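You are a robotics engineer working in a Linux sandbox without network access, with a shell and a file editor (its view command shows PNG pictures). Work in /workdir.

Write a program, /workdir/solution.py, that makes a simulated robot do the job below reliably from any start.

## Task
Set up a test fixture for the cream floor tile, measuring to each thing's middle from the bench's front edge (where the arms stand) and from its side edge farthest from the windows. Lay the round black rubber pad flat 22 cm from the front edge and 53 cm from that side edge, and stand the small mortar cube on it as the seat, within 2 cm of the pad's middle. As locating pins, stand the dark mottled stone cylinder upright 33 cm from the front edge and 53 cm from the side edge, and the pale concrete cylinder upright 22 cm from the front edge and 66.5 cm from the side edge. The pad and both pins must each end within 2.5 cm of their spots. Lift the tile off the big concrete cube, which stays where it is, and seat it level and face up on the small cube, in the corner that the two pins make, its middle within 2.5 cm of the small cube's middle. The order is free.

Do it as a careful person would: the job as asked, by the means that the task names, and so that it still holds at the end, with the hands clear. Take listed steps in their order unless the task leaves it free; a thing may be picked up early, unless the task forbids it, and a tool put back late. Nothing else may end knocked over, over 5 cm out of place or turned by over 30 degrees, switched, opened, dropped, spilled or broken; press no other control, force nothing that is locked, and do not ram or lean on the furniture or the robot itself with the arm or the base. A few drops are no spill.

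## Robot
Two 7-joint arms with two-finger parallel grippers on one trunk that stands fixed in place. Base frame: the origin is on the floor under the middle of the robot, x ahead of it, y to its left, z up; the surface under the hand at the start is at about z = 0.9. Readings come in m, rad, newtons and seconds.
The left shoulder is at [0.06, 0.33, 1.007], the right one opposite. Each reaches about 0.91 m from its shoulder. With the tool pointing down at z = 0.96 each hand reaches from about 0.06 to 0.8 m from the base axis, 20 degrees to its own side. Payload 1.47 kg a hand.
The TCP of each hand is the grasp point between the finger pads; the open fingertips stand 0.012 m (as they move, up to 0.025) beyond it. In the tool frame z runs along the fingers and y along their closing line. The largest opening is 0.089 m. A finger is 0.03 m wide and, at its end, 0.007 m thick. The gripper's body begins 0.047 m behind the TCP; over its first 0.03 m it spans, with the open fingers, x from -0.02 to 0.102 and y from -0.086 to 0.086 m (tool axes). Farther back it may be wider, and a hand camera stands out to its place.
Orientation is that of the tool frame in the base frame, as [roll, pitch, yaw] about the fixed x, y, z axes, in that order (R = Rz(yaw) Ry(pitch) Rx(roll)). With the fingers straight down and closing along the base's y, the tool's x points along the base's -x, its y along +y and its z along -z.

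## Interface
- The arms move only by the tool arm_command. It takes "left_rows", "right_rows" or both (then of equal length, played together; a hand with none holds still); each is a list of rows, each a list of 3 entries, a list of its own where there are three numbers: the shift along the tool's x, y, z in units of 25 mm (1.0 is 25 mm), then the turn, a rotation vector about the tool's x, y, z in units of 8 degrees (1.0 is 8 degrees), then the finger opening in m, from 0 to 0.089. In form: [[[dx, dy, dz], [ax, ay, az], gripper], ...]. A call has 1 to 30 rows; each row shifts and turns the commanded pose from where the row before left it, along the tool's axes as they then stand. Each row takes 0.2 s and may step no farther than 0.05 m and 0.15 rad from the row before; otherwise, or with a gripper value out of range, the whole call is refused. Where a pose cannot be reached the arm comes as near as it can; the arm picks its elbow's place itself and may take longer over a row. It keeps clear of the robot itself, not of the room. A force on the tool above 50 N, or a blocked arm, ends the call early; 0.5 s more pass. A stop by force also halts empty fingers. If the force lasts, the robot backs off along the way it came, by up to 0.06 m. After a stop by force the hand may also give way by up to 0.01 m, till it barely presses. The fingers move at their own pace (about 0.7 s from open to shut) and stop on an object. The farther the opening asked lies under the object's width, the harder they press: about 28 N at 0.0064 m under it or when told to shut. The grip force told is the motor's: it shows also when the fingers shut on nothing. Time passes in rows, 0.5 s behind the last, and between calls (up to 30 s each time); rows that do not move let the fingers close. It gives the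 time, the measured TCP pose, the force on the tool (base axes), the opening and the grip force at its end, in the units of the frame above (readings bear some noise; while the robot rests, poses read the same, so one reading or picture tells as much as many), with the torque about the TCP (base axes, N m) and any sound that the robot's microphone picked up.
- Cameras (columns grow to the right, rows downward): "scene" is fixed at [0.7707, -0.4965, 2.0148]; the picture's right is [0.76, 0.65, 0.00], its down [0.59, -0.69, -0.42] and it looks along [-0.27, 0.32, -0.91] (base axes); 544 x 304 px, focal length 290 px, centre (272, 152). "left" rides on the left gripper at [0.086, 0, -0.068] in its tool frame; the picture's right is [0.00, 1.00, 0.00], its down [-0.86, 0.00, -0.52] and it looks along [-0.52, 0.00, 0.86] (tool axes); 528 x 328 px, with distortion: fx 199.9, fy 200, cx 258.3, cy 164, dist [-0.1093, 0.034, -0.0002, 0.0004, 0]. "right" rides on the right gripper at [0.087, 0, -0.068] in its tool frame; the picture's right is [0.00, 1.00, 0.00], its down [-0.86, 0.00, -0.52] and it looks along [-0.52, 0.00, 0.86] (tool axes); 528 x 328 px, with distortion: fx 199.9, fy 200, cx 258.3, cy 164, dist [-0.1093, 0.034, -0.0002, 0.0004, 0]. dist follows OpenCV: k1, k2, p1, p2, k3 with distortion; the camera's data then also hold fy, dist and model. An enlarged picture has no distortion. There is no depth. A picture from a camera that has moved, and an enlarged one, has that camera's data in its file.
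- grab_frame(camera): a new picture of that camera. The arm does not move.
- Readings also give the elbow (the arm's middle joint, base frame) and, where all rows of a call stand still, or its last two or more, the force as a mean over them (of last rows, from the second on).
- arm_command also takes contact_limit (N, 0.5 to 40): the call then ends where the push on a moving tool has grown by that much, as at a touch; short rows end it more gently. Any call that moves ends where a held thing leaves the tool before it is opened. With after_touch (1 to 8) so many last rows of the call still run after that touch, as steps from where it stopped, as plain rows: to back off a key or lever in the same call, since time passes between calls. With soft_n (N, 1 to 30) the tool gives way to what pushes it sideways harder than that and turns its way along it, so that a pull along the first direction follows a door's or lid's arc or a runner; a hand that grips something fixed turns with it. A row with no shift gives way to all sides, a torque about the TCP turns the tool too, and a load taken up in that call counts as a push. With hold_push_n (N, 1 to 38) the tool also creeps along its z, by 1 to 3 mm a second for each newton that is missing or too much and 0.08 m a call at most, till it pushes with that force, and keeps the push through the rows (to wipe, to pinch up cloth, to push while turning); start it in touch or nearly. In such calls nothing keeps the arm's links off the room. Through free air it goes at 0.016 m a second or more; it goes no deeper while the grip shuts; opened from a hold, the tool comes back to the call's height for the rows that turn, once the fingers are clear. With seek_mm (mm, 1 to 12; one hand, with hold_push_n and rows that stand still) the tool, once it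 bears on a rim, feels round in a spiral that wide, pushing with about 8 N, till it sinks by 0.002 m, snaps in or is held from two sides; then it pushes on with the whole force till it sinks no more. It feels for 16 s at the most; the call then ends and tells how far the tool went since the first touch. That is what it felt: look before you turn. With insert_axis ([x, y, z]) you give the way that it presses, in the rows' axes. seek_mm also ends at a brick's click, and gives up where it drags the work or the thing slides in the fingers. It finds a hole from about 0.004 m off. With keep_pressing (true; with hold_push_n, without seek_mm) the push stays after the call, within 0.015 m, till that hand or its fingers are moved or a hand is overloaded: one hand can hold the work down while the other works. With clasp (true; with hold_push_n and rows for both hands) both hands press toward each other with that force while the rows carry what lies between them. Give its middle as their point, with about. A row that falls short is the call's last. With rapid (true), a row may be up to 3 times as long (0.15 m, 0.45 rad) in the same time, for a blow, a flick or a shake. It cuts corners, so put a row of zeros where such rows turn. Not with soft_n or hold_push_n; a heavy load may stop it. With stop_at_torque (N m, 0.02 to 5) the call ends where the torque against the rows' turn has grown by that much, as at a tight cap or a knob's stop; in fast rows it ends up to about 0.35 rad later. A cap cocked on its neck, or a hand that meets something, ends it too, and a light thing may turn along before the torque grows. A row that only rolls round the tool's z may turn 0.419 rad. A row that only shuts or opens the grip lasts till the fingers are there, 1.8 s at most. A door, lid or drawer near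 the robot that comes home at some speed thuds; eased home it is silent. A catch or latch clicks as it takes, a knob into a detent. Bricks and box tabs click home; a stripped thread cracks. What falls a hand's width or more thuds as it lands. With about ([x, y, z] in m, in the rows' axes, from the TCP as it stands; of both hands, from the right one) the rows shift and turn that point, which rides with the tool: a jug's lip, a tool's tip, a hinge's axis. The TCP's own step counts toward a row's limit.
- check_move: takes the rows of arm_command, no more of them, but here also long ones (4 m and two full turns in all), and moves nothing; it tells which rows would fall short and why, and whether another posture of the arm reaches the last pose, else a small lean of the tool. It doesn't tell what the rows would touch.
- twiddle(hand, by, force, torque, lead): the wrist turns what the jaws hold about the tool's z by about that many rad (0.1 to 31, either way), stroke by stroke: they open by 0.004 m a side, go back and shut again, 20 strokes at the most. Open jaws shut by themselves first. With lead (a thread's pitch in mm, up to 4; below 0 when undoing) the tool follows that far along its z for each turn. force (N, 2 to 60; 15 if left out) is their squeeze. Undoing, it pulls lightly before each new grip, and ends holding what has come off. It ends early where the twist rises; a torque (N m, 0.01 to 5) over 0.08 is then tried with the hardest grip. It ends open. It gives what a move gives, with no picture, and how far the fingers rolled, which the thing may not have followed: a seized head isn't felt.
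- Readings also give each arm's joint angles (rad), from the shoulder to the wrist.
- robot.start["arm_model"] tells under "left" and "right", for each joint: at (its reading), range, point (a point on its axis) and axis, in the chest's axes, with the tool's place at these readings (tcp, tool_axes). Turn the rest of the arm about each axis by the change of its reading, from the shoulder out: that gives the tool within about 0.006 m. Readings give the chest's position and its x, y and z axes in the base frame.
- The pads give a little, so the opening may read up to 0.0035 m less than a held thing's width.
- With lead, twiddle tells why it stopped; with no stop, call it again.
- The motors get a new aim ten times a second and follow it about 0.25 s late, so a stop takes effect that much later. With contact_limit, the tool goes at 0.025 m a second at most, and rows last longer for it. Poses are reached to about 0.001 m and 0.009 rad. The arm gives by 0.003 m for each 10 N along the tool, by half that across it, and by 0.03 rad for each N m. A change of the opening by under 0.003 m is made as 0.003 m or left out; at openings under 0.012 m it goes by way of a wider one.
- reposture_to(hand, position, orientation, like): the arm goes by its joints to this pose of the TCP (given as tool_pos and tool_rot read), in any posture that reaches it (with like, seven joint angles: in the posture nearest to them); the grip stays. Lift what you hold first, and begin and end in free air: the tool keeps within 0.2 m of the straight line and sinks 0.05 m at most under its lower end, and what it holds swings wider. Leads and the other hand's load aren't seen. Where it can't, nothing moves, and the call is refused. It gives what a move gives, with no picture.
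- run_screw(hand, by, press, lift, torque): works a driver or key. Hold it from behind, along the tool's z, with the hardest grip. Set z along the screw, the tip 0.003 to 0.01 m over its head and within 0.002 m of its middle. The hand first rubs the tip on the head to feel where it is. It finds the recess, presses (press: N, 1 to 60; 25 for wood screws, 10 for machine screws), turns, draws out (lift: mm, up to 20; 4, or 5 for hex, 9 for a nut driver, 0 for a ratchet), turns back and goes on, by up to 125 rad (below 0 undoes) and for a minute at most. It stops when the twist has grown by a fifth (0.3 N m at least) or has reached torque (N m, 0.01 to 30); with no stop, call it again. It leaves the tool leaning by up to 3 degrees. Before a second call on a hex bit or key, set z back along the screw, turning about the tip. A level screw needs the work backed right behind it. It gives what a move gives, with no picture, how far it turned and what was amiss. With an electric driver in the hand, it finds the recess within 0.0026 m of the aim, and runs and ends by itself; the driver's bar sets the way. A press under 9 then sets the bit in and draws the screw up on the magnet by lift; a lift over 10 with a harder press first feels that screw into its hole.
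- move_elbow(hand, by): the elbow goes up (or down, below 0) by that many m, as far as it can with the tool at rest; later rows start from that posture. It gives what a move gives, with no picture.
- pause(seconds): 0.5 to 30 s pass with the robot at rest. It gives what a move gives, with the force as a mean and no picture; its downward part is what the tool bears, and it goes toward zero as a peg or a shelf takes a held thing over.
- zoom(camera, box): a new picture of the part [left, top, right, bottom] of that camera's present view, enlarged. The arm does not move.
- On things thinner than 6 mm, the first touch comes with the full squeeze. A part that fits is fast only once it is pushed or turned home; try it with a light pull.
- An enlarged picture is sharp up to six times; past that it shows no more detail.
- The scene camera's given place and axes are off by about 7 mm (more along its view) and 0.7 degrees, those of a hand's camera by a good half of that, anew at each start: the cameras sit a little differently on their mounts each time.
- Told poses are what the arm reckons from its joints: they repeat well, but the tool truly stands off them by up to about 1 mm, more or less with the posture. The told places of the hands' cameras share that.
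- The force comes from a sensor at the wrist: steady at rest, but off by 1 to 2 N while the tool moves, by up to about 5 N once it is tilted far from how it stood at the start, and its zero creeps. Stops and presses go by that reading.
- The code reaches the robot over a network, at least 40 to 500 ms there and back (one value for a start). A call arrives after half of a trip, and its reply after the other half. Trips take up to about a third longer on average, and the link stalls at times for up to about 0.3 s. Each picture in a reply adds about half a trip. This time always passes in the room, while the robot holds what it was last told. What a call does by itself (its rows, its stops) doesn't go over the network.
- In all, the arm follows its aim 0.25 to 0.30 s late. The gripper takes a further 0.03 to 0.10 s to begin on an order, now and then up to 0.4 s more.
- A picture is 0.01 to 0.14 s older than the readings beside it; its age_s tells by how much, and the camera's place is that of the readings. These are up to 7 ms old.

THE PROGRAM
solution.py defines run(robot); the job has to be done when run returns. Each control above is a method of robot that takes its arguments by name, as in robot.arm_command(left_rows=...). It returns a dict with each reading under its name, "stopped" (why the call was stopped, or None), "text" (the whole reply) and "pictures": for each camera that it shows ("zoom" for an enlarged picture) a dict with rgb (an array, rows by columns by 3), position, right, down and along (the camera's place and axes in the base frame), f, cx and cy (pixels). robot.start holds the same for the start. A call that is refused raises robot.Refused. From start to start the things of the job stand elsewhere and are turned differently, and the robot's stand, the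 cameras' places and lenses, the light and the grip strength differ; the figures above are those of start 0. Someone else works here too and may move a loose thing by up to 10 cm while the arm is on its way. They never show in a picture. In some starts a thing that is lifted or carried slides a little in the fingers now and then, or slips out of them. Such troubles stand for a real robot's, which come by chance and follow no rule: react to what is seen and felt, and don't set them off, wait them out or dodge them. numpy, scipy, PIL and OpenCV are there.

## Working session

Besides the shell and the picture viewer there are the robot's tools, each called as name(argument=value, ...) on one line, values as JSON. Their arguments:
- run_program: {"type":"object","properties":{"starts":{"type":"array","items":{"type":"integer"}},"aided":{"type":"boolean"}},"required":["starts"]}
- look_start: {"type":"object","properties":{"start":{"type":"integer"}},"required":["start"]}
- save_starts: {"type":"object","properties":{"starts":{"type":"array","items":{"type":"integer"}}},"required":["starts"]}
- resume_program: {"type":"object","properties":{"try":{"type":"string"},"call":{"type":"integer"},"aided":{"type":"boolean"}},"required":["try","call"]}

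Start 0 reads:
t: 0.0
left_tool_pos: [0.3787, 0.0982, 1.1552]
left_tool_rot: [-3.14, 0.0, 3.14]
left_wrist_force: [0.0, 0.0, 0.0]
left_torque: [0.0, 0.0, 0.0]
left_opening: 0.0888
left_grasp_force: 0.1
left_joint angles: [0.705, -0.243, -0.063, 1.752, -0.014, 1.63, -2.501]
left_elbow: [0.047, 0.3449, 1.3039]
right_tool_pos: [0.3037, -0.2468, 1.2394]
right_tool_rot: [3.138, 0.0, -3.141]
right_wrist_force: [0.0, 0.0, 0.0]
right_torque: [0.0, 0.0, 0.0]
right_opening: 0.0888
right_grasp_force: 0.1
right_joint angles: [1.178, -0.648, -0.41, 1.712, -0.267, 2.018, -2.416]
right_elbow: [0.026, -0.466, 1.27]
chest position: [0.0001, 0.0001, 1.007]
chest axes: [[1.0, -0.0002, 0.0], [0.0002, 1.0, 0.0], [0.0, 0.0, 1.0]]
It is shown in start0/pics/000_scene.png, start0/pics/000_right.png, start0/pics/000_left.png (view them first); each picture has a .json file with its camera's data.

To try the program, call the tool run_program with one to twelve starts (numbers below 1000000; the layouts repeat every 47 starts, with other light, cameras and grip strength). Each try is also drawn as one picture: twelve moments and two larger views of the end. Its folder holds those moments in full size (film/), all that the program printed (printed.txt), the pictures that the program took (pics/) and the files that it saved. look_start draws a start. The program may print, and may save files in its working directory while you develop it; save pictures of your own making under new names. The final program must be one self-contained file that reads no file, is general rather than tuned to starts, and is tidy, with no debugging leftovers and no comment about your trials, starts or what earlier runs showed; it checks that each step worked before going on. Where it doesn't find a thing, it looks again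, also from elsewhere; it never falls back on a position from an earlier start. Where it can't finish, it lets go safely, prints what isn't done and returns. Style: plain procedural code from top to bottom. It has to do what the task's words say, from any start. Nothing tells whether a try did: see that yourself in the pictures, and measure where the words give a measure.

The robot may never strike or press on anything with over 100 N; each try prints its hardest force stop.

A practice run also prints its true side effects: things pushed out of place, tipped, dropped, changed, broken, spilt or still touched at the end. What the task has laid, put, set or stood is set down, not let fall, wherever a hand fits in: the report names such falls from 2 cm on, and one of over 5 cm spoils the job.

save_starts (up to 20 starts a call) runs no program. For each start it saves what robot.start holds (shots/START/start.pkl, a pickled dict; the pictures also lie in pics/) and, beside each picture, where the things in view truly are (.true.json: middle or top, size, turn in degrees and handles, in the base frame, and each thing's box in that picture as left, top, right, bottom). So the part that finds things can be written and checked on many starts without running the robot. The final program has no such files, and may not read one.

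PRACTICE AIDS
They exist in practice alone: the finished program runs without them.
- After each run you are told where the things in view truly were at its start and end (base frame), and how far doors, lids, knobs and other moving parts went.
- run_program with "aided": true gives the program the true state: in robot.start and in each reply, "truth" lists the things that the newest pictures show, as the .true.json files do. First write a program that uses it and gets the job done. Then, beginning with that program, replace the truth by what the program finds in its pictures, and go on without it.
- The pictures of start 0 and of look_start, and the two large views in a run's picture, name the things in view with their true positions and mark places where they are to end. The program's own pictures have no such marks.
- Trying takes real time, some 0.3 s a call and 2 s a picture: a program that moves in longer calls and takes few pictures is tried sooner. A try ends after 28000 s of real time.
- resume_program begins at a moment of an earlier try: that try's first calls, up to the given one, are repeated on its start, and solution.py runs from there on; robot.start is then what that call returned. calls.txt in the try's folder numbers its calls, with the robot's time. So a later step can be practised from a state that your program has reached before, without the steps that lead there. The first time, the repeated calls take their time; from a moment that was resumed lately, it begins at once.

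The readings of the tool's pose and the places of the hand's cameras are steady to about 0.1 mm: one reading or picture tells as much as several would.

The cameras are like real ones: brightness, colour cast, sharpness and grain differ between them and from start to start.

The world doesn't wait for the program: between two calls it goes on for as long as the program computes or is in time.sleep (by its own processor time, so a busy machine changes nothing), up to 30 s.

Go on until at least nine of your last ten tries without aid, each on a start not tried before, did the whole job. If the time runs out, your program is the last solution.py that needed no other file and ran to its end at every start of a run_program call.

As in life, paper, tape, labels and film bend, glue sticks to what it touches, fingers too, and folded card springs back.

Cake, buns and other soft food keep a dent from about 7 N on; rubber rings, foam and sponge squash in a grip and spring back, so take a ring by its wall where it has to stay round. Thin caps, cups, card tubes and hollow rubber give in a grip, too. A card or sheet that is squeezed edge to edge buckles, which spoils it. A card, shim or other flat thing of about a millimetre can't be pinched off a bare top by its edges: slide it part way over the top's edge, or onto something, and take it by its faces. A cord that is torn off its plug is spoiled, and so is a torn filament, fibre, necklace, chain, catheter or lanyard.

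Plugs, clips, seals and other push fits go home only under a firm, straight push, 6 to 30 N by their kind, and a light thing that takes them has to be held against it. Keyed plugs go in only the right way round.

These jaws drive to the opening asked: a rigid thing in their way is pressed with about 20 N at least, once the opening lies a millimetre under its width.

```bash
cd /workdir; ls -laR . | head -50; cat start0/pics/*.json; nproc; free -g; python3 -c "import cv2, scipy, numpy; print(cv2.__version__, scipy.__version__, numpy.__version__)"
```

```text
.:
total 16
drwxr-xr-x  4 agent agent 4096 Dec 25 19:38 .
drwxr-xr-x 22 root  root  4096 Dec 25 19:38 ..
drwxr-xr-x  2 agent agent 4096 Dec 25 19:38 pics
drwxr-xr-x  3 agent agent 4096 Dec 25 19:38 start0

./pics:
total 8
drwxr-xr-x 2 agent agent 4096 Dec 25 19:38 .
drwxr-xr-x 4 agent agent 4096 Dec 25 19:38 ..

./start0:
total 12
drwxr-xr-x 3 agent agent 4096 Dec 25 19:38 .
drwxr-xr-x 4 agent agent 4096 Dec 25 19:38 ..
drwxr-xr-x 2 agent agent 4096 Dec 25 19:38 pics

./start0/pics:
total 744
drwxr-xr-x 2 agent agent   4096 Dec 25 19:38 .
drwxr-xr-x 3 agent agent   4096 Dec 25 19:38 ..
-rw-r--r-- 1 agent agent    275 Jan  1  1970 000_left.json
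-rw-r--r-- 1 agent agent 254742 Jan  1  1970 000_left.png
-rw-r--r-- 1 agent agent    275 Jan  1  1970 000_right.json
-rw-r--r-- 1 agent agent 262805 Jan  1  1970 000_right.png
-rw-r--r-- 1 agent agent    197 Jan  1  1970 000_scene.json
-rw-r--r-- 1 agent agent 215353 Jan  1  1970 000_scene.png
{"position": [0.2925, 0.0982, 1.2233], "right": [0.0026, 1.0, -0.0019], "down": [0.8562, -0.0012, 0.5166], "along": [0.5166, -0.0029, -0.8562], "f": 199.9, "cx": 258.3, "cy": 164.0, "fy": 200.0, "dist": [-0.1093, 0.034, -0.0002, 0.0004, 0], "model": "radial", "age_s": 0.109}{"position": [0.2174, -0.2465, 1.3072], "right": [-0.0002, 1.0, 0.0017], "down": [0.8555, -0.0007, 0.5178], "along": [0.5178, 0.0016, -0.8555], "f": 199.9, "cx": 258.3, "cy": 164.0, "fy": 200.0, "dist": [-0.1093, 0.034, -0.0002, 0.0004, 0], "model": "radial", "age_s": 0.109}{"position": [0.7707, -0.4965, 2.0148], "right": [0.7611, 0.6487, 0.0], "down": [0.588, -0.6899, -0.4222], "along": [-0.2739, 0.3213, -0.9065], "f": 290.1, "cx": 272.0, "cy": 152.0, "age_s": 0.106}2
               total        used        free      shared  buff/cache   available
Mem:               3           0           3           0           0           3
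Swap:              0           0           0
4.12.0 1.16.1 2.3.5
```

View /workdir/start0/pics/000_scene.png

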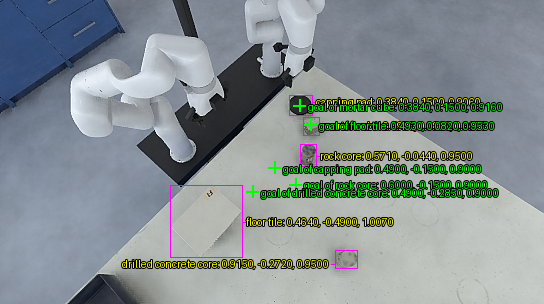

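View /workdir/start0/pics/000_right.png

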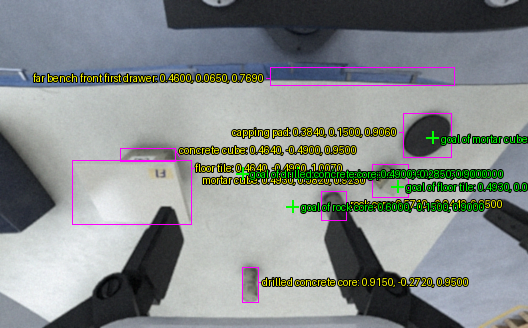

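View /workdir/start0/pics/000_left.png

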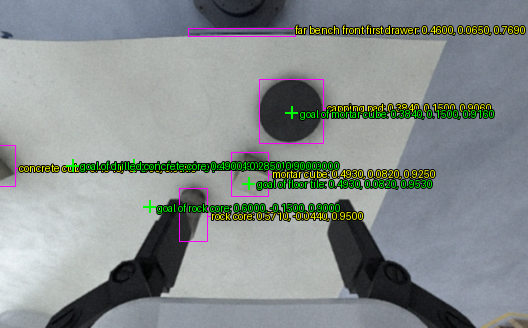

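save_starts(starts=[0,1,2,3,4,5,6,7,8,9,10,11,12,13,14,15,16,17,18,19])

```text
shots/0: start.pkl, pics/000_scene.true.json, pics/000_right.true.json, pics/000_left.true.json
shots/1: start.pkl, pics/000_scene.true.json, pics/000_right.true.json, pics/000_left.true.json
shots/2: start.pkl, pics/000_scene.true.json, pics/000_right.true.json, pics/000_left.true.json
shots/3: start.pkl, pics/000_scene.true.json, pics/000_right.true.json, pics/000_left.true.json
shots/4: start.pkl, pics/000_scene.true.json, pics/000_right.true.json, pics/000_left.true.json
shots/5: start.pkl, pics/000_scene.true.json, pics/000_right.true.json, pics/000_left.true.json
shots/6: start.pkl, pics/000_scene.true.json, pics/000_right.true.json, pics/000_left.true.json
shots/7: start.pkl, pics/000_scene.true.json, pics/000_right.true.json, pics/000_left.true.json
shots/8: start.pkl, pics/000_scene.true.json, pics/000_right.true.json, pics/000_left.true.json
shots/9: start.pkl, pics/000_scene.true.json, pics/000_right.true.json, pics/000_left.true.json
shots/10: start.pkl, pics/000_scene.true.json, pics/000_right.true.json, pics/000_left.true.json
shots/11: start.pkl, pics/000_scene.true.json, pics/000_right.true.json, pics/000_left.true.json
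shots/12: start.pkl, pics/000_scene.true.json, pics/000_right.true.json, pics/000_left.true.json
shots/13: start.pkl, pics/000_scene.true.json, pics/000_right.true.json, pics/000_left.true.json
shots/14: start.pkl, pics/000_scene.true.json, pics/000_right.true.json, pics/000_left.true.json
shots/15: start.pkl, pics/000_scene.true.json, pics/000_right.true.json, pics/000_left.true.json
shots/16: start.pkl, pics/000_scene.true.json, pics/000_right.true.json, pics/000_left.true.json
shots/17: start.pkl, pics/000_scene.true.json, pics/000_right.true.json, pics/000_left.true.json
shots/18: start.pkl, pics/000_scene.true.json, pics/000_right.true.json, pics/000_left.true.json
shots/19: start.pkl, pics/000_scene.true.json, pics/000_right.true.json, pics/000_left.true.json
```

look_start(start=1)

```text
t: 0.0
left_tool_pos: [0.3443, 0.1866, 1.216]
left_tool_rot: [3.14, -0.001, -3.141]
left_wrist_force: [0.0, 0.0, 0.0]
left_torque: [0.0, 0.0, 0.0]
left_opening: 0.0889
left_grasp_force: 0.1
left_joint angles: [0.96, -0.436, -0.319, 1.702, -0.14, 1.855, -2.512]
left_elbow: [0.0291, 0.404, 1.294]
right_tool_pos: [0.3508, -0.1741, 1.2407]
right_tool_rot: [-3.141, 0.0, -3.141]
right_wrist_force: [0.0, 0.0, 0.0]
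right_torque: [0.0, 0.0, 0.0]
right_opening: 0.0889
right_grasp_force: 0.1
right_joint angles: [1.126, -0.372, -0.424, 1.555, -0.161, 1.923, -2.47]
right_elbow: [0.053, -0.3951, 1.2968]
chest position: [-0.0001, -0.0002, 1.0069]
chest axes: [[1.0, -0.0002, 0.0], [0.0002, 1.0, 0.0], [0.0, 0.0, 1.0]]
pictures: runs/002_start1/pics/000_scene.png, runs/002_start1/pics/000_right.png, runs/002_start1/pics/000_left.png
```

```bash
cd /workdir; ls shots/0 shots/0/pics; cat shots/0/pics/*.true.json; python3 -c "
import pickle
s=pickle.load(open('shots/0/start.pkl','rb'))
for k,v in s.items():
    if k=='pictures':
        for c,p in v.items():
            print(c,{a:(b if a!='rgb' else b.shape) for a,b in p.items()})
    else: print(k,repr(v))
"
```

```text
shots/0:
pics
start.pkl

shots/0/pics:
000_left.json
000_left.png
000_left.true.json
000_right.json
000_right.png
000_right.true.json
000_scene.json
000_scene.png
000_scene.true.json
{"time_s": 0.0, "things": [{"name": "capping pad", "centre": [0.384, 0.15, 0.906], "size": [0.104, 0.104, 0.013], "yaw": -90.0, "tilt": 0, "foot_top_z": [0.9, 0.913], "box": [259, 79, 323, 143]}, {"name": "far bench top", "top": [1.135, -0.485, 0.9], "size": [1.67, 1.67], "yaw": -90.0}, {"name": "mortar cube", "centre": [0.493, 0.082, 0.925], "size": [0.05, 0.05, 0.05], "yaw": -27.0, "tilt": 0, "foot_top_z": [0.9, 0.95], "box": [231, 152, 268, 196]}, {"name": "rock core", "centre": [0.571, -0.044, 0.95], "size": [0.054, 0.054, 0.1], "yaw": 76.0, "tilt": 0, "foot_top_z": [0.9, 1.0], "box": [179, 188, 207, 241]}, {"name": "drilled concrete core", "centre": [0.915, -0.272, 0.95], "size": [0.054, 0.054, 0.1], "yaw": 176.0, "tilt": 0, "foot_top_z": [0.9, 1.0]}, {"name": "floor tile", "centre": [0.464, -0.49, 1.007], "size": [0.2, 0.15, 0.014], "yaw":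 -90.0, "tilt": 0, "foot_top_z": [1.0, 1.014]}, {"name": "far bench front first drawer", "centre": [0.46, 0.065, 0.769], "handles": [[0.258, 0.065, 0.799]], "moves": "slides", "axis": [-1.0, 0.0, 0.0], "now": 0.0, "shut_open": [0.0, 0.38], "box": [188, 28, 295, 36]}, {"name": "concrete cube", "centre": [0.464, -0.49, 0.95], "size": [0.1, 0.1, 0.1], "yaw": -90.0, "tilt": 0, "foot_top_z": [0.9, 1.0], "box": [-14, 145, 15, 186]}]}{"time_s": 0.0, "things": [{"name": "capping pad", "centre": [0.384, 0.15, 0.906], "size": [0.104, 0.104, 0.013], "yaw": -90.0, "tilt": 0, "foot_top_z": [0.9, 0.913], "box": [403, 113, 451, 157]}, {"name": "far bench top", "top": [1.135, -0.485, 0.9], "size": [1.67, 1.67], "yaw": -90.0}, {"name": "mortar cube", "centre": [0.493, 0.082, 0.925], "size": [0.05, 0.05, 0.05], "yaw": -27.0, "tilt": 0, "foot_top_z": [0.9, 0.95], "box": [372, 164, 408, 197]}, {"name": "rock core", "centre": [0.571, -0.044, 0.95], "size": [0.054, 0.054, 0.1], "yaw": 76.0, "tilt": 0, "foot_top_z": [0.9, 1.0], "box": [321, 191, 346, 220]}, {"name": "drilled concrete core", "centre": [0.915, -0.272, 0.95], "size": [0.054, 0.054, 0.1], "yaw": 176.0, "tilt": 0, "foot_top_z": [0.9, 1.0], "box": [242, 267, 258, 302]}, {"name": "floor tile", "centre": [0.464, -0.49, 1.007], "size": [0.2, 0.15, 0.014], "yaw": -90.0, "tilt": 0, "foot_top_z": [1.0, 1.014], "box": [72, 160, 191, 224]}, {"name": "far bench front first drawer", "centre": [0.46, 0.065, 0.769], "handles": [[0.258, 0.065, 0.799]], "moves": "slides", "axis": [-1.0, 0.0, 0.0], "now": 0.0, "shut_open": [0.0, 0.38], "box": [270, 67, 454, 85]}, {"name": "concrete cube", "centre": [0.464, -0.49, 0.95], "size": [0.1, 0.1, 0.1], "yaw": -90.0, "tilt": 0, "foot_top_z": [0.9, 1.0], "box": [120, 148, 175, 161]}]}{"time_s": 0.0, "things":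 [{"name": "capping pad", "centre": [0.384, 0.15, 0.906], "size": [0.104, 0.104, 0.013], "yaw": -90.0, "tilt": 0, "foot_top_z": [0.9, 0.913], "box": [289, 95, 312, 115]}, {"name": "far bench top", "top": [1.135, -0.485, 0.9], "size": [1.67, 1.67], "yaw": -90.0}, {"name": "mortar cube", "centre": [0.493, 0.082, 0.925], "size": [0.05, 0.05, 0.05], "yaw": -27.0, "tilt": 0, "foot_top_z": [0.9, 0.95], "box": [303, 117, 319, 135]}, {"name": "rock core", "centre": [0.571, -0.044, 0.95], "size": [0.054, 0.054, 0.1], "yaw": 76.0, "tilt": 0, "foot_top_z": [0.9, 1.0], "box": [300, 144, 316, 166]}, {"name": "drilled concrete core", "centre": [0.915, -0.272, 0.95], "size": [0.054, 0.054, 0.1], "yaw": 176.0, "tilt": 0, "foot_top_z": [0.9, 1.0], "box": [335, 250, 357, 268]}, {"name": "floor tile", "centre": [0.464, -0.49, 1.007], "size": [0.2, 0.15, 0.014], "yaw": -90.0, "tilt": 0, "foot_top_z": [1.0, 1.014], "box": [170, 185, 242, 257]}, {"name": "far bench front first drawer", "centre": [0.46, 0.065, 0.769], "handles": [[0.258, 0.065, 0.799]], "moves": "slides", "axis": [-1.0, 0.0, 0.0], "now": 0.0, "shut_open": [0.0, 0.38]}, {"name": "concrete cube", "centre": [0.464, -0.49, 0.95], "size": [0.1, 0.1, 0.1], "yaw": -90.0, "tilt": 0, "foot_top_z": [0.9, 1.0]}]}stopped None
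text 't: 0.0\nleft_tool_pos: [0.3787, 0.0982, 1.1552]\nleft_tool_rot: [-3.14, 0.0, 3.14]\nleft_wrist_force: [0.0, 0.0, 0.0]\nleft_torque: [0.0, 0.0, 0.0]\nleft_opening: 0.0888\nleft_grasp_force: 0.1\nleft_joint angles: [0.705, -0.243, -0.063, 1.752, -0.014, 1.63, -2.501]\nleft_elbow: [0.047, 0.3449, 1.3039]\nright_tool_pos: [0.3037, -0.2468, 1.2394]\nright_tool_rot: [3.138, 0.0, -3.141]\nright_wrist_force: [0.0, 0.0, 0.0]\nright_torque: [0.0, 0.0, 0.0]\nright_opening: 0.0888\nright_grasp_force: 0.1\nright_joint angles: [1.178, -0.648, -0.41, 1.712, -0.267, 2.018, -2.416]\nright_elbow: [0.026, -0.466, 1.27]\nchest position: [0.0001, 0.0001, 1.007]\nchest axes: [[1.0, -0.0002, 0.0], [0.0002, 1.0, 0.0], [0.0, 0.0, 1.0]]'
t 0.0
left_tool_pos [0.3787, 0.0982, 1.1552]
left_tool_rot [-3.14, 0.0, 3.14]
left_wrist_force [0.0, 0.0, 0.0]
left_torque [0.0, 0.0, 0.0]
left_opening 0.0888
left_grasp_force 0.1
left_joint angles [0.705, -0.243, -0.063, 1.752, -0.014, 1.63, -2.501]
left_elbow [0.047, 0.3449, 1.3039]
right_tool_pos [0.3037, -0.2468, 1.2394]
right_tool_rot [3.138, 0.0, -3.141]
right_wrist_force [0.0, 0.0, 0.0]
right_torque [0.0, 0.0, 0.0]
right_opening 0.0888
right_grasp_force 0.1
right_joint angles [1.178, -0.648, -0.41, 1.712, -0.267, 2.018, -2.416]
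right_elbow [0.026, -0.466, 1.27]
chest position [0.0001, 0.0001, 1.007]
chest axes [[1.0, -0.0002, 0.0], [0.0002, 1.0, 0.0], [0.0, 0.0, 1.0]]
scene {'position': array([ 0.7707, -0.4965,  2.0148]), 'right': array([0.7611, 0.6487, 0.    ]), 'down': array([ 0.588 , -0.6899, -0.4222]), 'along': array([-0.2739,  0.3213, -0.9065]), 'f': 290.1, 'cx': 272.0, 'cy': 152.0, 'age_s': 0.106, 'rgb': (304, 544, 3)}
right {'position': array([ 0.2174, -0.2465,  1.3072]), 'right': array([-2.0e-04,  1.0e+00,  1.7e-03]), 'down': array([ 8.555e-01, -7.000e-04,  5.178e-01]), 'along': array([ 0.5178,  0.0016, -0.8555]), 'f': 199.9, 'cx': 258.3, 'cy': 164.0, 'fy': 200.0, 'dist': array([-0.1093,  0.034 , -0.0002,  0.0004,  0.    ]), 'model': 'radial', 'age_s': 0.109, 'rgb': (328, 528, 3)}
left {'position': array([0.2925, 0.0982, 1.2233]), 'right': array([ 0.0026,  1.    , -0.0019]), 'down': array([ 0.8562, -0.0012,  0.5166]), 'along': array([ 0.5166, -0.0029, -0.8562]), 'f': 199.9, 'cx': 258.3, 'cy': 164.0, 'fy': 200.0, 'dist': array([-0.1093,  0.034 , -0.0002,  0.0004,  0.    ]), 'model': 'radial', 'age_s': 0.109, 'rgb': (328, 528, 3)}
arm_model {'left': {'at': [0.70546, -0.24208, -0.06353, 1.75231, -0.01431, 1.63084, -2.50071], 'range': [[-3.05433, 3.05433], [-2.02458, 2.05949], [-3.05433, 3.05433], [-0.05236, 3.15905], [-3.05433, 3.05433], [-1.65806, 3.10669], [-3.05433, 3.05433]], 'point': [[0.06, 0.33, 0.0], [0.06, 0.33, 0.0], [0.0065, 0.3756, 0.2845], [0.0474, 0.3451, 0.297], [0.318, 0.1439, 0.395], [0.318, 0.1439, 0.395], [0.3788, 0.0983, 0.298]], 'axis': [[0.0, 0.0, -1.0], [0.6484, 0.7613, 0.0], [0.1826, -0.1555, -0.9708], [0.6001, 0.7998, -0.0152], [-0.799, 0.5983, -0.0601], [0.5994, 0.8004, -0.001], [0.0004, 0.0009, 1.0]], 'slides': [False, False, False, False, False, False, False], 'tcp':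 [0.3788, 0.0982, 0.1482], 'tool_axes': [[-1.0, 0.0019, 0.0004], [0.0019, 1.0, -0.0009], [-0.0004, -0.0009, -1.0]]}, 'right': {'at': [1.17827, -0.64682, -0.40945, 1.71287, -0.26773, 2.0176, -2.41588], 'range': [[-3.05433, 3.05433], [-2.02458, 2.05949], [-3.05433, 3.05433], [-0.05236, 3.15905], [-3.05433, 3.05433], [-1.65806, 3.10669], [-3.05433, 3.05433]], 'point': [[0.06, -0.33, 0.0], [0.06, -0.33, 0.0], [-0.0075, -0.4931, 0.2338], [0.0265, -0.4656, 0.2628], [0.2467, -0.2979, 0.4789], [0.2467, -0.2979, 0.4789], [0.3036, -0.2471, 0.3821]], 'axis': [[0.0, 0.0, 1.0], [-0.9239, 0.3825, 0.0], [-0.2305, -0.5568, 0.798], [-0.7261, 0.6444, 0.2399], [0.6739, 0.5977, 0.4343], [-0.6641, 0.7476, 0.0017], [0.0008, 0.0029, -1.0]], 'slides': [False, False, False, False, False, False, False], 'tcp': [0.3037, -0.2467, 0.2323], 'tool_axes': [[-1.0, -0.0006, -0.0008], [-0.0006, 1.0, 0.0029], [0.0008, 0.0029, -1.0]]}}
```

save_starts(starts=[20,21,22,23,24,25,26,27,28,29,30,31,32,33])

```text
shots/20: start.pkl, pics/000_scene.true.json, pics/000_right.true.json, pics/000_left.true.json
shots/21: start.pkl, pics/000_scene.true.json, pics/000_right.true.json, pics/000_left.true.json
shots/22: start.pkl, pics/000_scene.true.json, pics/000_right.true.json, pics/000_left.true.json
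shots/23: start.pkl, pics/000_scene.true.json, pics/000_right.true.json, pics/000_left.true.json
shots/24: start.pkl, pics/000_scene.true.json, pics/000_right.true.json, pics/000_left.true.json
shots/25: start.pkl, pics/000_scene.true.json, pics/000_right.true.json, pics/000_left.true.json
shots/26: start.pkl, pics/000_scene.true.json, pics/000_right.true.json, pics/000_left.true.json
shots/27: start.pkl, pics/000_scene.true.json, pics/000_right.true.json, pics/000_left.true.json
shots/28: start.pkl, pics/000_scene.true.json, pics/000_right.true.json, pics/000_left.true.json
shots/29: start.pkl, pics/000_scene.true.json, pics/000_right.true.json, pics/000_left.true.json
shots/30: start.pkl, pics/000_scene.true.json, pics/000_right.true.json, pics/000_left.true.json
shots/31: start.pkl, pics/000_scene.true.json, pics/000_right.true.json, pics/000_left.true.json
shots/32: start.pkl, pics/000_scene.true.json, pics/000_right.true.json, pics/000_left.true.json
shots/33: start.pkl, pics/000_scene.true.json, pics/000_right.true.json, pics/000_left.true.json
```

```bash
cd /workdir; mkdir -p dev; cat > dev/tab.py <<'E'
import json,glob,pickle,numpy as np
for s in range(34):
    th={}
    for c in ['scene','left','right']:
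        for t in json.load(open(f'shots/{s}/pics/000_{c}.true.json'))['things']:
            th.setdefault(t['name'],t)
    st=pickle.load(open(f'shots/{s}/start.pkl','rb'))
    print('---',s,'cam',st['pictures']['scene']['position'],st['pictures']['scene']['f'],'L',st['left_tool_pos'],'R',st['right_tool_pos'])
    for n,t in sorted(th.items()):
        print('   ',n,t.get('centre',t.get('top')),t.get('size'),t.get('yaw'))
E
python3 dev/tab.py | head -330
```

```text
--- 0 cam [ 0.7707 -0.4965  2.0148] 290.1 L [0.3787, 0.0982, 1.1552] R [0.3037, -0.2468, 1.2394]
    capping pad [0.384, 0.15, 0.906] [0.104, 0.104, 0.013] -90.0
    concrete cube [0.464, -0.49, 0.95] [0.1, 0.1, 0.1] -90.0
    drilled concrete core [0.915, -0.272, 0.95] [0.054, 0.054, 0.1] 176.0
    far bench front first drawer [0.46, 0.065, 0.769] None None
    far bench top [1.135, -0.485, 0.9] [1.67, 1.67] -90.0
    floor tile [0.464, -0.49, 1.007] [0.2, 0.15, 0.014] -90.0
    mortar cube [0.493, 0.082, 0.925] [0.05, 0.05, 0.05] -27.0
    rock core [0.571, -0.044, 0.95] [0.054, 0.054, 0.1] 76.0
--- 1 cam [ 0.8845 -0.2017  1.94  ] 337.0 L [0.3443, 0.1866, 1.216] R [0.3508, -0.1741, 1.2407]
    capping pad [0.48, 0.268, 0.906] [0.104, 0.104, 0.013] 159.0
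    concrete cube [0.572, -0.39, 0.95] [0.1, 0.1, 0.1] -90.0
    drilled concrete core [0.876, -0.023, 0.95] [0.054, 0.054, 0.1] 159.0
    far bench top [1.235, -0.385, 0.9] [1.67, 1.67] -90.0
    floor tile [0.572, -0.39, 1.007] [0.2, 0.15, 0.014] -90.0
    mortar cube [0.667, 0.211, 0.925] [0.05, 0.05, 0.05] 1.0
    rock core [0.554, 0.135, 0.95] [0.054, 0.054, 0.1] -166.0
--- 2 cam [ 0.6822 -0.4144  2.0144] 282.5 L [0.3713, 0.1249, 1.2184] R [0.3185, -0.2282, 1.196]
    capping pad [0.355, 0.163, 0.906] [0.104, 0.104, 0.013] -23.0
    concrete cube [0.45, -0.482, 0.95] [0.1, 0.1, 0.1] -90.0
    drilled concrete core [0.84, -0.151, 0.95] [0.054, 0.054, 0.1] -26.0
    far bench top [1.135, -0.485, 0.9] [1.67, 1.67] -90.0
    floor tile [0.45, -0.482, 1.007] [0.2, 0.15, 0.014] -90.0
    mortar cube [0.53, 0.108, 0.925] [0.05, 0.05, 0.05] -90.0
    rock core [0.562, 0.002, 0.95] [0.054, 0.054, 0.1] -21.0
--- 3 cam [ 0.6951 -0.0082  1.9576] 412.3 L [0.3546, 0.166, 1.2204] R [0.3549, -0.1658, 1.1859]
    capping pad [0.581, 0.318, 0.906] [0.104, 0.104, 0.013] 31.0
    concrete cube [0.619, -0.34, 0.95] [0.1, 0.1, 0.1] -90.0
    drilled concrete core [0.761, -0.339, 0.95] [0.054, 0.054, 0.1] 48.0
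    far bench top [1.335, -0.335, 0.9] [1.67, 1.67] -90.0
    floor tile [0.619, -0.34, 1.007] [0.2, 0.15, 0.014] -90.0
    mortar cube [0.715, 0.252, 0.925] [0.05, 0.05, 0.05] -99.0
    rock core [0.542, 0.198, 0.95] [0.054, 0.054, 0.1] -91.0
--- 4 cam [0.4868 0.1022 2.0347] 316.8 L [0.3533, 0.1686, 1.1662] R [0.3709, -0.1271, 1.1463]
    capping pad [0.395, 0.301, 0.906] [0.104, 0.104, 0.013] 11.0
    concrete cube [0.518, -0.34, 0.95] [0.1, 0.1, 0.1] -90.0
    drilled concrete core [0.896, -0.308, 0.95] [0.054, 0.054, 0.1] -145.0
    far bench front first drawer [0.51, 0.215, 0.769] None None
    far bench top [1.185, -0.335, 0.9] [1.67, 1.67] -90.0
    floor tile [0.518, -0.34, 1.007] [0.2, 0.15, 0.014] -90.0
    mortar cube [0.606, 0.237, 0.925] [0.05, 0.05, 0.05] 109.0
    rock core [0.345, 0.03, 0.95] [0.054, 0.054, 0.1] 18.0
--- 5 cam [0.575  0.1752 1.9302] 323.0 L [0.3485, 0.1786, 1.1888] R [0.3581, -0.1586, 1.1748]
    capping pad [0.485, 0.293, 0.906] [0.104, 0.104, 0.013] 57.0
    concrete cube [0.6, -0.321, 0.95] [0.1, 0.1, 0.1] -90.0
    drilled concrete core [0.761, -0.271, 0.95] [0.054, 0.054, 0.1] -28.0
    far bench top [1.285, -0.335, 0.9] [1.67, 1.67] -90.0
    floor tile [0.6, -0.321, 1.007] [0.2, 0.15, 0.014] -90.0
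    mortar cube [0.632, 0.267, 0.925] [0.05, 0.05, 0.05] -144.0
    rock core [0.558, 0.13, 0.95] [0.054, 0.054, 0.1] 170.0
--- 6 cam [0.7051 0.0817 1.9505] 336.4 L [0.3449, 0.1854, 1.1689] R [0.3585, -0.1575, 1.1525]
    capping pad [0.57, 0.303, 0.906] [0.104, 0.104, 0.013] 170.0
    concrete cube [0.671, -0.34, 0.95] [0.1, 0.1, 0.1] -90.0
    drilled concrete core [0.85, -0.329, 0.95] [0.054, 0.054, 0.1] -10.0
    floor tile [0.671, -0.34, 1.007] [0.2, 0.15, 0.014] -90.0
    mortar cube [0.765, 0.247, 0.925] [0.05, 0.05, 0.05] -3.0
    rock core [0.541, 0.133, 0.95] [0.054, 0.054, 0.1] -11.0
--- 7 cam [0.715  0.1776 1.9464] 417.6 L [0.3425, 0.1896, 1.233] R [0.3831, -0.0813, 1.186]
    capping pad [0.487, 0.35, 0.906] [0.104, 0.104, 0.013] -90.0
    concrete cube [0.567, -0.29, 0.95] [0.1, 0.1, 0.1] -90.0
    drilled concrete core [0.846, -0.123, 0.95] [0.054, 0.054, 0.1] 60.0
    far bench top [1.235, -0.285, 0.9] [1.67, 1.67] -90.0
    floor tile [0.567, -0.29, 1.007] [0.2, 0.15, 0.014] -90.0
    mortar cube [0.603, 0.295, 0.925] [0.05, 0.05, 0.05] 118.0
    rock core [0.496, 0.1, 0.95] [0.054, 0.054, 0.1] 9.0
--- 8 cam [ 0.4973 -0.2022  1.9518] 222.0 L [0.3462, 0.1831, 1.2182] R [0.3784, -0.1016, 1.201]
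    capping pad [0.499, 0.296, 0.906] [0.104, 0.104, 0.013] 137.0
    concrete cube [0.564, -0.34, 0.95] [0.1, 0.1, 0.1] -90.0
    drilled concrete core [0.789, 0.097, 0.95] [0.054, 0.054, 0.1] -17.0
    far bench top [1.285, -0.335, 0.9] [1.67, 1.67] -90.0
    floor tile [0.564, -0.34, 1.007] [0.2, 0.15, 0.014] -90.0
    mortar cube [0.644, 0.25, 0.925] [0.05, 0.05, 0.05] -90.0
    rock core [0.45, 0.062, 0.95] [0.054, 0.054, 0.1] 168.0
--- 9 cam [ 0.4947 -0.433   2.0726] 305.2 L [0.4589, 0.0611, 1.2018] R [0.3243, -0.2202, 1.1563]
    capping pad [0.344, 0.162, 0.906] [0.104, 0.104, 0.013] -95.0
    concrete cube [0.473, -0.49, 0.95] [0.1, 0.1, 0.1] -90.0
    drilled concrete core [0.91, -0.28, 0.95] [0.054, 0.054, 0.1] -159.0
    far bench front first drawer [0.46, 0.065, 0.769] None None
    far bench top [1.135, -0.485, 0.9] [1.67, 1.67] -90.0
    floor tile [0.473, -0.49, 1.007] [0.2, 0.15, 0.014] -90.0
    mortar cube [0.516, 0.105, 0.925] [0.05, 0.05, 0.05] 45.0
    rock core [0.553, 0.002, 0.95] [0.054, 0.054, 0.1] -169.0
--- 10 cam [ 0.861  -0.0464  1.9513] 327.6 L [0.3696, 0.1298, 1.1575] R [0.3481, -0.1789, 1.1937]
    capping pad [0.439, 0.3, 0.906] [0.104, 0.104, 0.013] -90.0
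    concrete cube [0.519, -0.34, 0.95] [0.1, 0.1, 0.1] -90.0
    drilled concrete core [0.832, -0.312, 0.95] [0.054, 0.054, 0.1] -41.0
    far bench front first drawer [0.51, 0.215, 0.769] None None
    far bench top [1.185, -0.335, 0.9] [1.67, 1.67] -90.0
    floor tile [0.519, -0.34, 1.007] [0.2, 0.15, 0.014] -90.0
    mortar cube [0.581, 0.254, 0.925] [0.05, 0.05, 0.05] -33.0
    rock core [0.434, -0.026, 0.95] [0.054, 0.054, 0.1] -138.0
--- 11 cam [ 0.7229 -0.0654  1.9568] 362.2 L [0.339, 0.1959, 1.2048] R [0.3568, -0.1603, 1.1395]
    capping pad [0.514, 0.315, 0.906] [0.104, 0.104, 0.013] 25.0
    concrete cube [0.576, -0.34, 0.95] [0.1, 0.1, 0.1] -90.0
    drilled concrete core [0.801, -0.097, 0.95] [0.054, 0.054, 0.1] 146.0
    floor tile [0.576, -0.34, 1.007] [0.2, 0.15, 0.014] -90.0
    mortar cube [0.656, 0.25, 0.925] [0.05, 0.05, 0.05] -90.0
    rock core [0.457, 0.18, 0.95] [0.054, 0.054, 0.1] -118.0
--- 12 cam [ 0.6083 -0.3054  2.0094] 287.3 L [0.3546, 0.1672, 1.1573] R [0.3434, -0.1885, 1.2158]
    capping pad [0.47, 0.25, 0.906] [0.104, 0.104, 0.013] -90.0
    concrete cube [0.55, -0.39, 0.95] [0.1, 0.1, 0.1] -90.0
    drilled concrete core [0.906, -0.39, 0.95] [0.054, 0.054, 0.1] -24.0
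    far bench front first drawer [0.56, 0.165, 0.769] None None
    far bench top [1.235, -0.385, 0.9] [1.67, 1.67] -90.0
    floor tile [0.55, -0.39, 1.007] [0.2, 0.15, 0.014] -90.0
    mortar cube [0.582, 0.195, 0.925] [0.05, 0.05, 0.05] 65.0
    rock core [0.406, 0.136, 0.95] [0.054, 0.054, 0.1] 12.0
--- 13 cam [ 0.6346 -0.2213  1.996 ] 282.7 L [0.3397, 0.1933, 1.2428] R [0.3544, -0.1675, 1.2377]
    capping pad [0.487, 0.309, 0.906] [0.104, 0.104, 0.013] -112.0
    concrete cube [0.61, -0.34, 0.95] [0.1, 0.1, 0.1] -90.0
    drilled concrete core [0.936, -0.242, 0.95] [0.054, 0.054, 0.1] 176.0
    far bench top [1.285, -0.335, 0.9] [1.67, 1.67] -90.0
    floor tile [0.61, -0.34, 1.007] [0.2, 0.15, 0.014] -90.0
    mortar cube [0.647, 0.265, 0.925] [0.05, 0.05, 0.05] -159.0
    rock core [0.608, 0.148, 0.95] [0.054, 0.054, 0.1] 128.0
--- 14 cam [ 0.3946 -0.0643  1.9459] 417.6 L [0.3447, 0.186, 1.2357] R [0.3546, -0.1668, 1.1768]
    capping pad [0.533, 0.292, 0.906] [0.104, 0.104, 0.013] 29.0
    concrete cube [0.571, -0.34, 0.95] [0.1, 0.1, 0.1] -90.0
    drilled concrete core [0.688, -0.286, 0.95] [0.054, 0.054, 0.1] -78.0
    floor tile [0.571, -0.34, 1.007] [0.2, 0.15, 0.014] -90.0
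    mortar cube [0.662, 0.27, 0.925] [0.05, 0.05, 0.05] -144.0
    rock core [0.458, 0.004, 0.95] [0.054, 0.054, 0.1] -178.0
--- 15 cam [ 0.6685 -0.2287  1.9121] 264.9 L [0.3901, 0.2485, 1.1896] R [0.3807, -0.0925, 1.2217]
    capping pad [0.437, 0.35, 0.906] [0.104, 0.104, 0.013] -90.0
    concrete cube [0.517, -0.29, 0.95] [0.1, 0.1, 0.1] -90.0
    drilled concrete core [0.778, -0.039, 0.95] [0.054, 0.054, 0.1] 179.0
    far bench top [1.235, -0.285, 0.9] [1.67, 1.67] -90.0
    floor tile [0.517, -0.29, 1.007] [0.2, 0.15, 0.014] -90.0
    mortar cube [0.609, 0.309, 0.925] [0.05, 0.05, 0.05] 47.0
    rock core [0.563, 0.19, 0.95] [0.054, 0.054, 0.1] 42.0
--- 16 cam [ 0.6136 -0.2824  1.9926] 298.6 L [0.3836, 0.0777, 1.1667] R [0.3341, -0.204, 1.218]
    capping pad [0.481, 0.141, 0.906] [0.104, 0.104, 0.013] 82.0
    concrete cube [0.519, -0.49, 0.95] [0.1, 0.1, 0.1] -90.0
    drilled concrete core [0.779, -0.028, 0.95] [0.054, 0.054, 0.1] 10.0
    far bench front first drawer [0.56, 0.065, 0.769] None None
    floor tile [0.519, -0.49, 1.007] [0.2, 0.15, 0.014] -90.0
    mortar cube [0.606, 0.08, 0.925] [0.05, 0.05, 0.05] 103.0
    rock core [0.421, -0.156, 0.95] [0.054, 0.054, 0.1] 50.0
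--- 17 cam [ 0.7545 -0.3516  1.9268] 271.1 L [0.381, 0.0919, 1.1757] R [0.3607, -0.1516, 1.2417]
    capping pad [0.52, 0.268, 0.906] [0.104, 0.104, 0.013] -90.0
    concrete cube [0.6, -0.372, 0.95] [0.1, 0.1, 0.1] -90.0
    drilled concrete core [0.819, -0.35, 0.95] [0.054, 0.054, 0.1] 78.0
    far bench top [1.285, -0.385, 0.9] [1.67, 1.67] -90.0
    floor tile [0.6, -0.372, 1.007] [0.2, 0.15, 0.014] -90.0
    mortar cube [0.63, 0.219, 0.925] [0.05, 0.05, 0.05] -68.0
    rock core [0.527, -0.089, 0.95] [0.054, 0.054, 0.1] 103.0
--- 18 cam [ 0.7186 -0.084   1.9657] 381.1 L [0.3552, 0.1651, 1.2375] R [0.3437, -0.188, 1.2129]
    capping pad [0.523, 0.255, 0.906] [0.104, 0.104, 0.013] -126.0
    concrete cube [0.623, -0.39, 0.95] [0.1, 0.1, 0.1] -90.0
    drilled concrete core [0.84, 0.004, 0.95] [0.054, 0.054, 0.1] 78.0
    far bench top [1.285, -0.385, 0.9] [1.67, 1.67] -90.0
    floor tile [0.623, -0.39, 1.007] [0.2, 0.15, 0.014] -90.0
    mortar cube [0.656, 0.194, 0.925] [0.05, 0.05, 0.05] 46.0
    rock core [0.469, -0.061, 0.95] [0.054, 0.054, 0.1] -97.0
--- 19 cam [ 0.6698 -0.0099  1.9582] 417.6 L [0.3634, 0.1439, 1.2394] R [0.3593, -0.1559, 1.2182]
    capping pad [0.515, 0.301, 0.906] [0.104, 0.104, 0.013] -57.0
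    concrete cube [0.622, -0.34, 0.95] [0.1, 0.1, 0.1] -90.0
    drilled concrete core [0.791, -0.175, 0.95] [0.054, 0.054, 0.1] -168.0
    far bench top [1.285, -0.335, 0.9] [1.67, 1.67] -90.0
    floor tile [0.622, -0.34, 1.007] [0.2, 0.15, 0.014] -90.0
    mortar cube [0.715, 0.267, 0.925] [0.05, 0.05, 0.05] -102.0
    rock core [0.482, -0.057, 0.95] [0.054, 0.054, 0.1] -41.0
--- 20 cam [0.6548 0.2027 1.9086] 396.2 L [0.3767, 0.1074, 1.2328] R [0.3471, -0.1815, 1.1921]
    capping pad [0.505, 0.25, 0.906] [0.104, 0.104, 0.013] -90.0
    concrete cube [0.585, -0.39, 0.95] [0.1, 0.1, 0.1] -90.0
    drilled concrete core [0.747, -0.267, 0.95] [0.054, 0.054, 0.1] 69.0
    far bench top [1.285, -0.385, 0.9] [1.67, 1.67] -90.0
    floor tile [0.585, -0.39, 1.007] [0.2, 0.15, 0.014] -90.0
    mortar cube [0.665, 0.187, 0.925] [0.05, 0.05, 0.05] -135.0
    rock core [0.452, 0.025, 0.95] [0.054, 0.054, 0.1] -116.0
--- 21 cam [ 0.6846 -0.0252  1.9689] 400.8 L [0.3499, 0.1759, 1.1783] R [0.368, -0.1336, 1.1516]
    capping pad [0.511, 0.297, 0.906] [0.104, 0.104, 0.013] 49.0
    concrete cube [0.564, -0.34, 0.95] [0.1, 0.1, 0.1] -90.0
    drilled concrete core [0.855, -0.022, 0.95] [0.054, 0.054, 0.1] 168.0
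    far bench top [1.285, -0.335, 0.9] [1.67, 1.67] -90.0
    floor tile [0.564, -0.34, 1.007] [0.2, 0.15, 0.014] -90.0
    mortar cube [0.656, 0.238, 0.925] [0.05, 0.05, 0.05] -2.0
    rock core [0.493, -0.04, 0.95] [0.054, 0.054, 0.1] -113.0
--- 22 cam [0.7709 0.134  2.0017] 417.6 L [0.3832, 0.0809, 1.2131] R [0.351, -0.3011, 1.1512]
    capping pad [0.392, 0.149, 0.906] [0.104, 0.104, 0.013] -6.0
    concrete cube [0.44, -0.49, 0.95] [0.1, 0.1, 0.1] -90.0
    drilled concrete core [0.901, -0.201, 0.95] [0.054, 0.054, 0.1] 136.0
    far bench front second drawer [0.46, -0.485, 0.769] None None
    floor tile [0.44, -0.49, 1.007] [0.2, 0.15, 0.014] -90.0
    mortar cube [0.494, 0.115, 0.925] [0.05, 0.05, 0.05] -9.0
    rock core [0.341, -0.142, 0.95] [0.054, 0.054, 0.1] 36.0
--- 23 cam [ 0.9746 -0.0586  2.3085] 417.6 L [0.369, 0.1296, 1.1782] R [0.3424, -0.1901, 1.1461]
    capping pad [0.489, 0.266, 0.906] [0.104, 0.104, 0.013] 2.0
    concrete cube [0.519, -0.39, 0.95] [0.1, 0.1, 0.1] -90.0
    drilled concrete core [0.88, -0.274, 0.95] [0.054, 0.054, 0.1] 45.0
    floor tile [0.519, -0.39, 1.007] [0.2, 0.15, 0.014] -90.0
    mortar cube [0.599, 0.2, 0.925] [0.05, 0.05, 0.05] -90.0
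    rock core [0.564, 0.063, 0.95] [0.054, 0.054, 0.1] -56.0
--- 24 cam [ 0.4124 -0.3597  1.9115] 322.1 L [0.4152, 0.2048, 1.1491] R [0.354, -0.1684, 1.2179]
    capping pad [0.514, 0.295, 0.906] [0.104, 0.104, 0.013] -175.0
    concrete cube [0.573, -0.34, 0.95] [0.1, 0.1, 0.1] -90.0
    drilled concrete core [0.845, -0.333, 0.95] [0.054, 0.054, 0.1] 155.0
    far bench front first drawer [0.61, 0.215, 0.769] None None
    far bench top [1.285, -0.335, 0.9] [1.67, 1.67] -90.0
    floor tile [0.573, -0.34, 1.007] [0.2, 0.15, 0.014] -90.0
    mortar cube [0.647, 0.23, 0.925] [0.05, 0.05, 0.05] -18.0
    rock core [0.506, 0.118, 0.95] [0.054, 0.054, 0.1] 92.0
--- 25 cam [0.8851 0.2708 2.0481] 397.3 L [0.356, 0.5998, 1.1459] R [0.363, -0.1468, 1.2464]
    capping pad [0.568, 0.285, 0.906] [0.104, 0.104, 0.013] -109.0
    concrete cube [0.618, -0.34, 0.95] [0.1, 0.1, 0.1] -90.0
    drilled concrete core [0.879, -0.34, 0.95] [0.054, 0.054, 0.1] 79.0
    far bench top [1.335, -0.335, 0.9] [1.67, 1.67] -90.0
    floor tile [0.618, -0.34, 1.007] [0.2, 0.15, 0.014] -90.0
    mortar cube [0.698, 0.25, 0.925] [0.05, 0.05, 0.05] -90.0
    rock core [0.548, -0.035, 0.95] [0.054, 0.054, 0.1] -163.0
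--- 26 cam [ 0.7182 -0.0769  1.9462] 332.7 L [0.344, 0.3095, 1.1515] R [0.3209, 0.0034, 1.2168]
    capping pad [0.411, 0.487, 0.906] [0.104, 0.104, 0.013] -76.0
    concrete cube [0.469, -0.14, 0.95] [0.1, 0.1, 0.1] -90.0
    drilled concrete core [0.886, 0.202, 0.95] [0.054, 0.054, 0.1] -38.0
    far bench front first drawer [0.51, 0.415, 0.769] None None
    far bench top [1.185, -0.135, 0.9] [1.67, 1.67] -90.0
    floor tile [0.469, -0.14, 1.007] [0.2, 0.15, 0.014] -90.0
    mortar cube [0.528, 0.45, 0.925] [0.05, 0.05, 0.05] 138.0
    rock core [0.382, 0.167, 0.95] [0.054, 0.054, 0.1] -130.0
--- 27 cam [ 0.583  -0.0646  1.9666] 272.6 L [0.3597, 0.1533, 1.2156] R [0.3747, -0.1149, 1.1645]
    capping pad [0.47, 0.33, 0.906] [0.104, 0.104, 0.013] -90.0
    concrete cube [0.55, -0.31, 0.95] [0.1, 0.1, 0.1] -90.0
    drilled concrete core [0.789, -0.305, 0.95] [0.054, 0.054, 0.1] 153.0
    far bench top [1.235, -0.285, 0.9] [1.67, 1.67] -90.0
    floor tile [0.55, -0.31, 1.007] [0.2, 0.15, 0.014] -90.0
    mortar cube [0.608, 0.287, 0.925] [0.05, 0.05, 0.05] 1.0
    rock core [0.538, 0.169, 0.95] [0.054, 0.054, 0.1] -118.0
--- 28 cam [ 0.6432 -0.1269  1.929 ] 321.5 L [0.3485, 0.1787, 1.1637] R [0.3694, -0.129, 1.1456]
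    capping pad [0.495, 0.25, 0.906] [0.104, 0.104, 0.013] -90.0
    concrete cube [0.575, -0.39, 0.95] [0.1, 0.1, 0.1] -90.0
    drilled concrete core [0.657, -0.261, 0.95] [0.054, 0.054, 0.1] 8.0
    far bench top [1.285, -0.385, 0.9] [1.67, 1.67] -90.0
    floor tile [0.575, -0.39, 1.007] [0.2, 0.15, 0.014] -90.0
    mortar cube [0.672, 0.181, 0.925] [0.05, 0.05, 0.05] -102.0
    rock core [0.592, 0.203, 0.95] [0.054, 0.054, 0.1] -174.0
--- 29 cam [0.7687 0.3176 1.9097] 360.1 L [0.3822, 0.26, 1.175] R [0.3854, -0.0682, 1.1411]
    capping pad [0.538, 0.356, 0.906] [0.104, 0.104, 0.013] 9.0
    concrete cube [0.627, -0.29, 0.95] [0.1, 0.1, 0.1] -90.0
    drilled concrete core [0.915, 0.154, 0.95] [0.054, 0.054, 0.1] 151.0
    far bench top [1.335, -0.285, 0.9] [1.67, 1.67] -90.0
    floor tile [0.627, -0.29, 1.007] [0.2, 0.15, 0.014] -90.0
    mortar cube [0.698, 0.316, 0.925] [0.05, 0.05, 0.05] -108.0
    rock core [0.689, 0.172, 0.95] [0.054, 0.054, 0.1] -1.0
--- 30 cam [0.4878 0.1221 2.0037] 282.2 L [0.3287, 0.2129, 1.2353] R [0.3737, -0.1173, 1.1702]
    capping pad [0.441, 0.368, 0.906] [0.104, 0.104, 0.013] -27.0
    concrete cube [0.531, -0.29, 0.95] [0.1, 0.1, 0.1] -90.0
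    drilled concrete core [0.84, -0.286, 0.95] [0.054, 0.054, 0.1] 156.0
    far bench top [1.235, -0.285, 0.9] [1.67, 1.67] -90.0
    floor tile [0.531, -0.29, 1.007] [0.2, 0.15, 0.014] -90.0
    mortar cube [0.584, 0.32, 0.925] [0.05, 0.05, 0.05] 93.0
    rock core [0.507, 0.205, 0.95] [0.054, 0.054, 0.1] 0.0
--- 31 cam [0.596  0.2754 1.9563] 367.6 L [0.3259, 0.2177, 1.2478] R [0.3671, -0.1385, 1.196]
    capping pad [0.468, 0.344, 0.906] [0.104, 0.104, 0.013] 59.0
    concrete cube [0.53, -0.29, 0.95] [0.1, 0.1, 0.1] -90.0
    drilled concrete core [0.907, -0.08, 0.95] [0.054, 0.054, 0.1] 175.0
    far bench top [1.235, -0.285, 0.9] [1.67, 1.67] -90.0
    floor tile [0.53, -0.29, 1.007] [0.2, 0.15, 0.014] -90.0
    mortar cube [0.607, 0.318, 0.925] [0.05, 0.05, 0.05] 18.0
    rock core [0.438, 0.029, 0.95] [0.054, 0.054, 0.1] -103.0
--- 32 cam [ 0.4608 -0.2229  1.9803] 301.1 L [0.3496, 0.1753, 1.2098] R [0.3617, -0.1498, 1.1933]
    capping pad [0.455, 0.332, 0.906] [0.104, 0.104, 0.013] 171.0
    concrete cube [0.55, -0.29, 0.95] [0.1, 0.1, 0.1] -90.0
    drilled concrete core [0.945, -0.153, 0.95] [0.054, 0.054, 0.1] 8.0
    far bench top [1.235, -0.285, 0.9] [1.67, 1.67] -90.0
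    floor tile [0.55, -0.29, 1.007] [0.2, 0.15, 0.014] -90.0
    mortar cube [0.65, 0.304, 0.925] [0.05, 0.05, 0.05] -92.0
    rock core [0.481, 0.089, 0.95] [0.054, 0.054, 0.1] 131.0
--- 33 cam [ 0.6276 -0.0096  2.0229] 288.4 L [0.3439, 0.1876, 1.1663] R [0.3634, -0.1451, 1.1936]
    capping pad [0.441, 0.3, 0.906] [0.104, 0.104, 0.013] -90.0
    concrete cube [0.521, -0.34, 0.95] [0.1, 0.1, 0.1] -90.0
    drilled concrete core [0.91, -0.203, 0.95] [0.054, 0.054, 0.1] -64.0
    far bench top [1.235, -0.335, 0.9] [1.67, 1.67] -90.0
    floor tile [0.521, -0.34, 1.007] [0.2, 0.15, 0.014] -90.0
    mortar cube [0.584, 0.261, 0.925] [0.05, 0.05, 0.05] 24.0
    rock core [0.501, 0.174, 0.95] [0.054, 0.054, 0.1] 82.0
```

```bash
cd /workdir; cat > dev/mont.py <<'E'
import sys,pickle,numpy as np,cv2
def mont(ss,out,cams=('scene','left','right')):
    rows=[]
    for s in ss:
        st=pickle.load(open(f'shots/{s}/start.pkl','rb'))
        r=[]
        for c in cams:
            im=np.zeros((328,544,3),np.uint8)
            a=st['pictures'][c]['rgb']
            im[:a.shape[0],:a.shape[1]]=a
            cv2.putText(im,f'{s} {c}',(5,15),0,0.5,(255,255,0),1)
            r.append(im)
        rows.append(np.hstack(r))
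    cv2.imwrite(out,np.vstack(rows)[:,:,::-1])
for k in range(0,34,4):
    mont(range(k,min(k+4,34)),f'dev/m{k}.png')
E
python3 dev/mont.py
```

```text
(no output)
```

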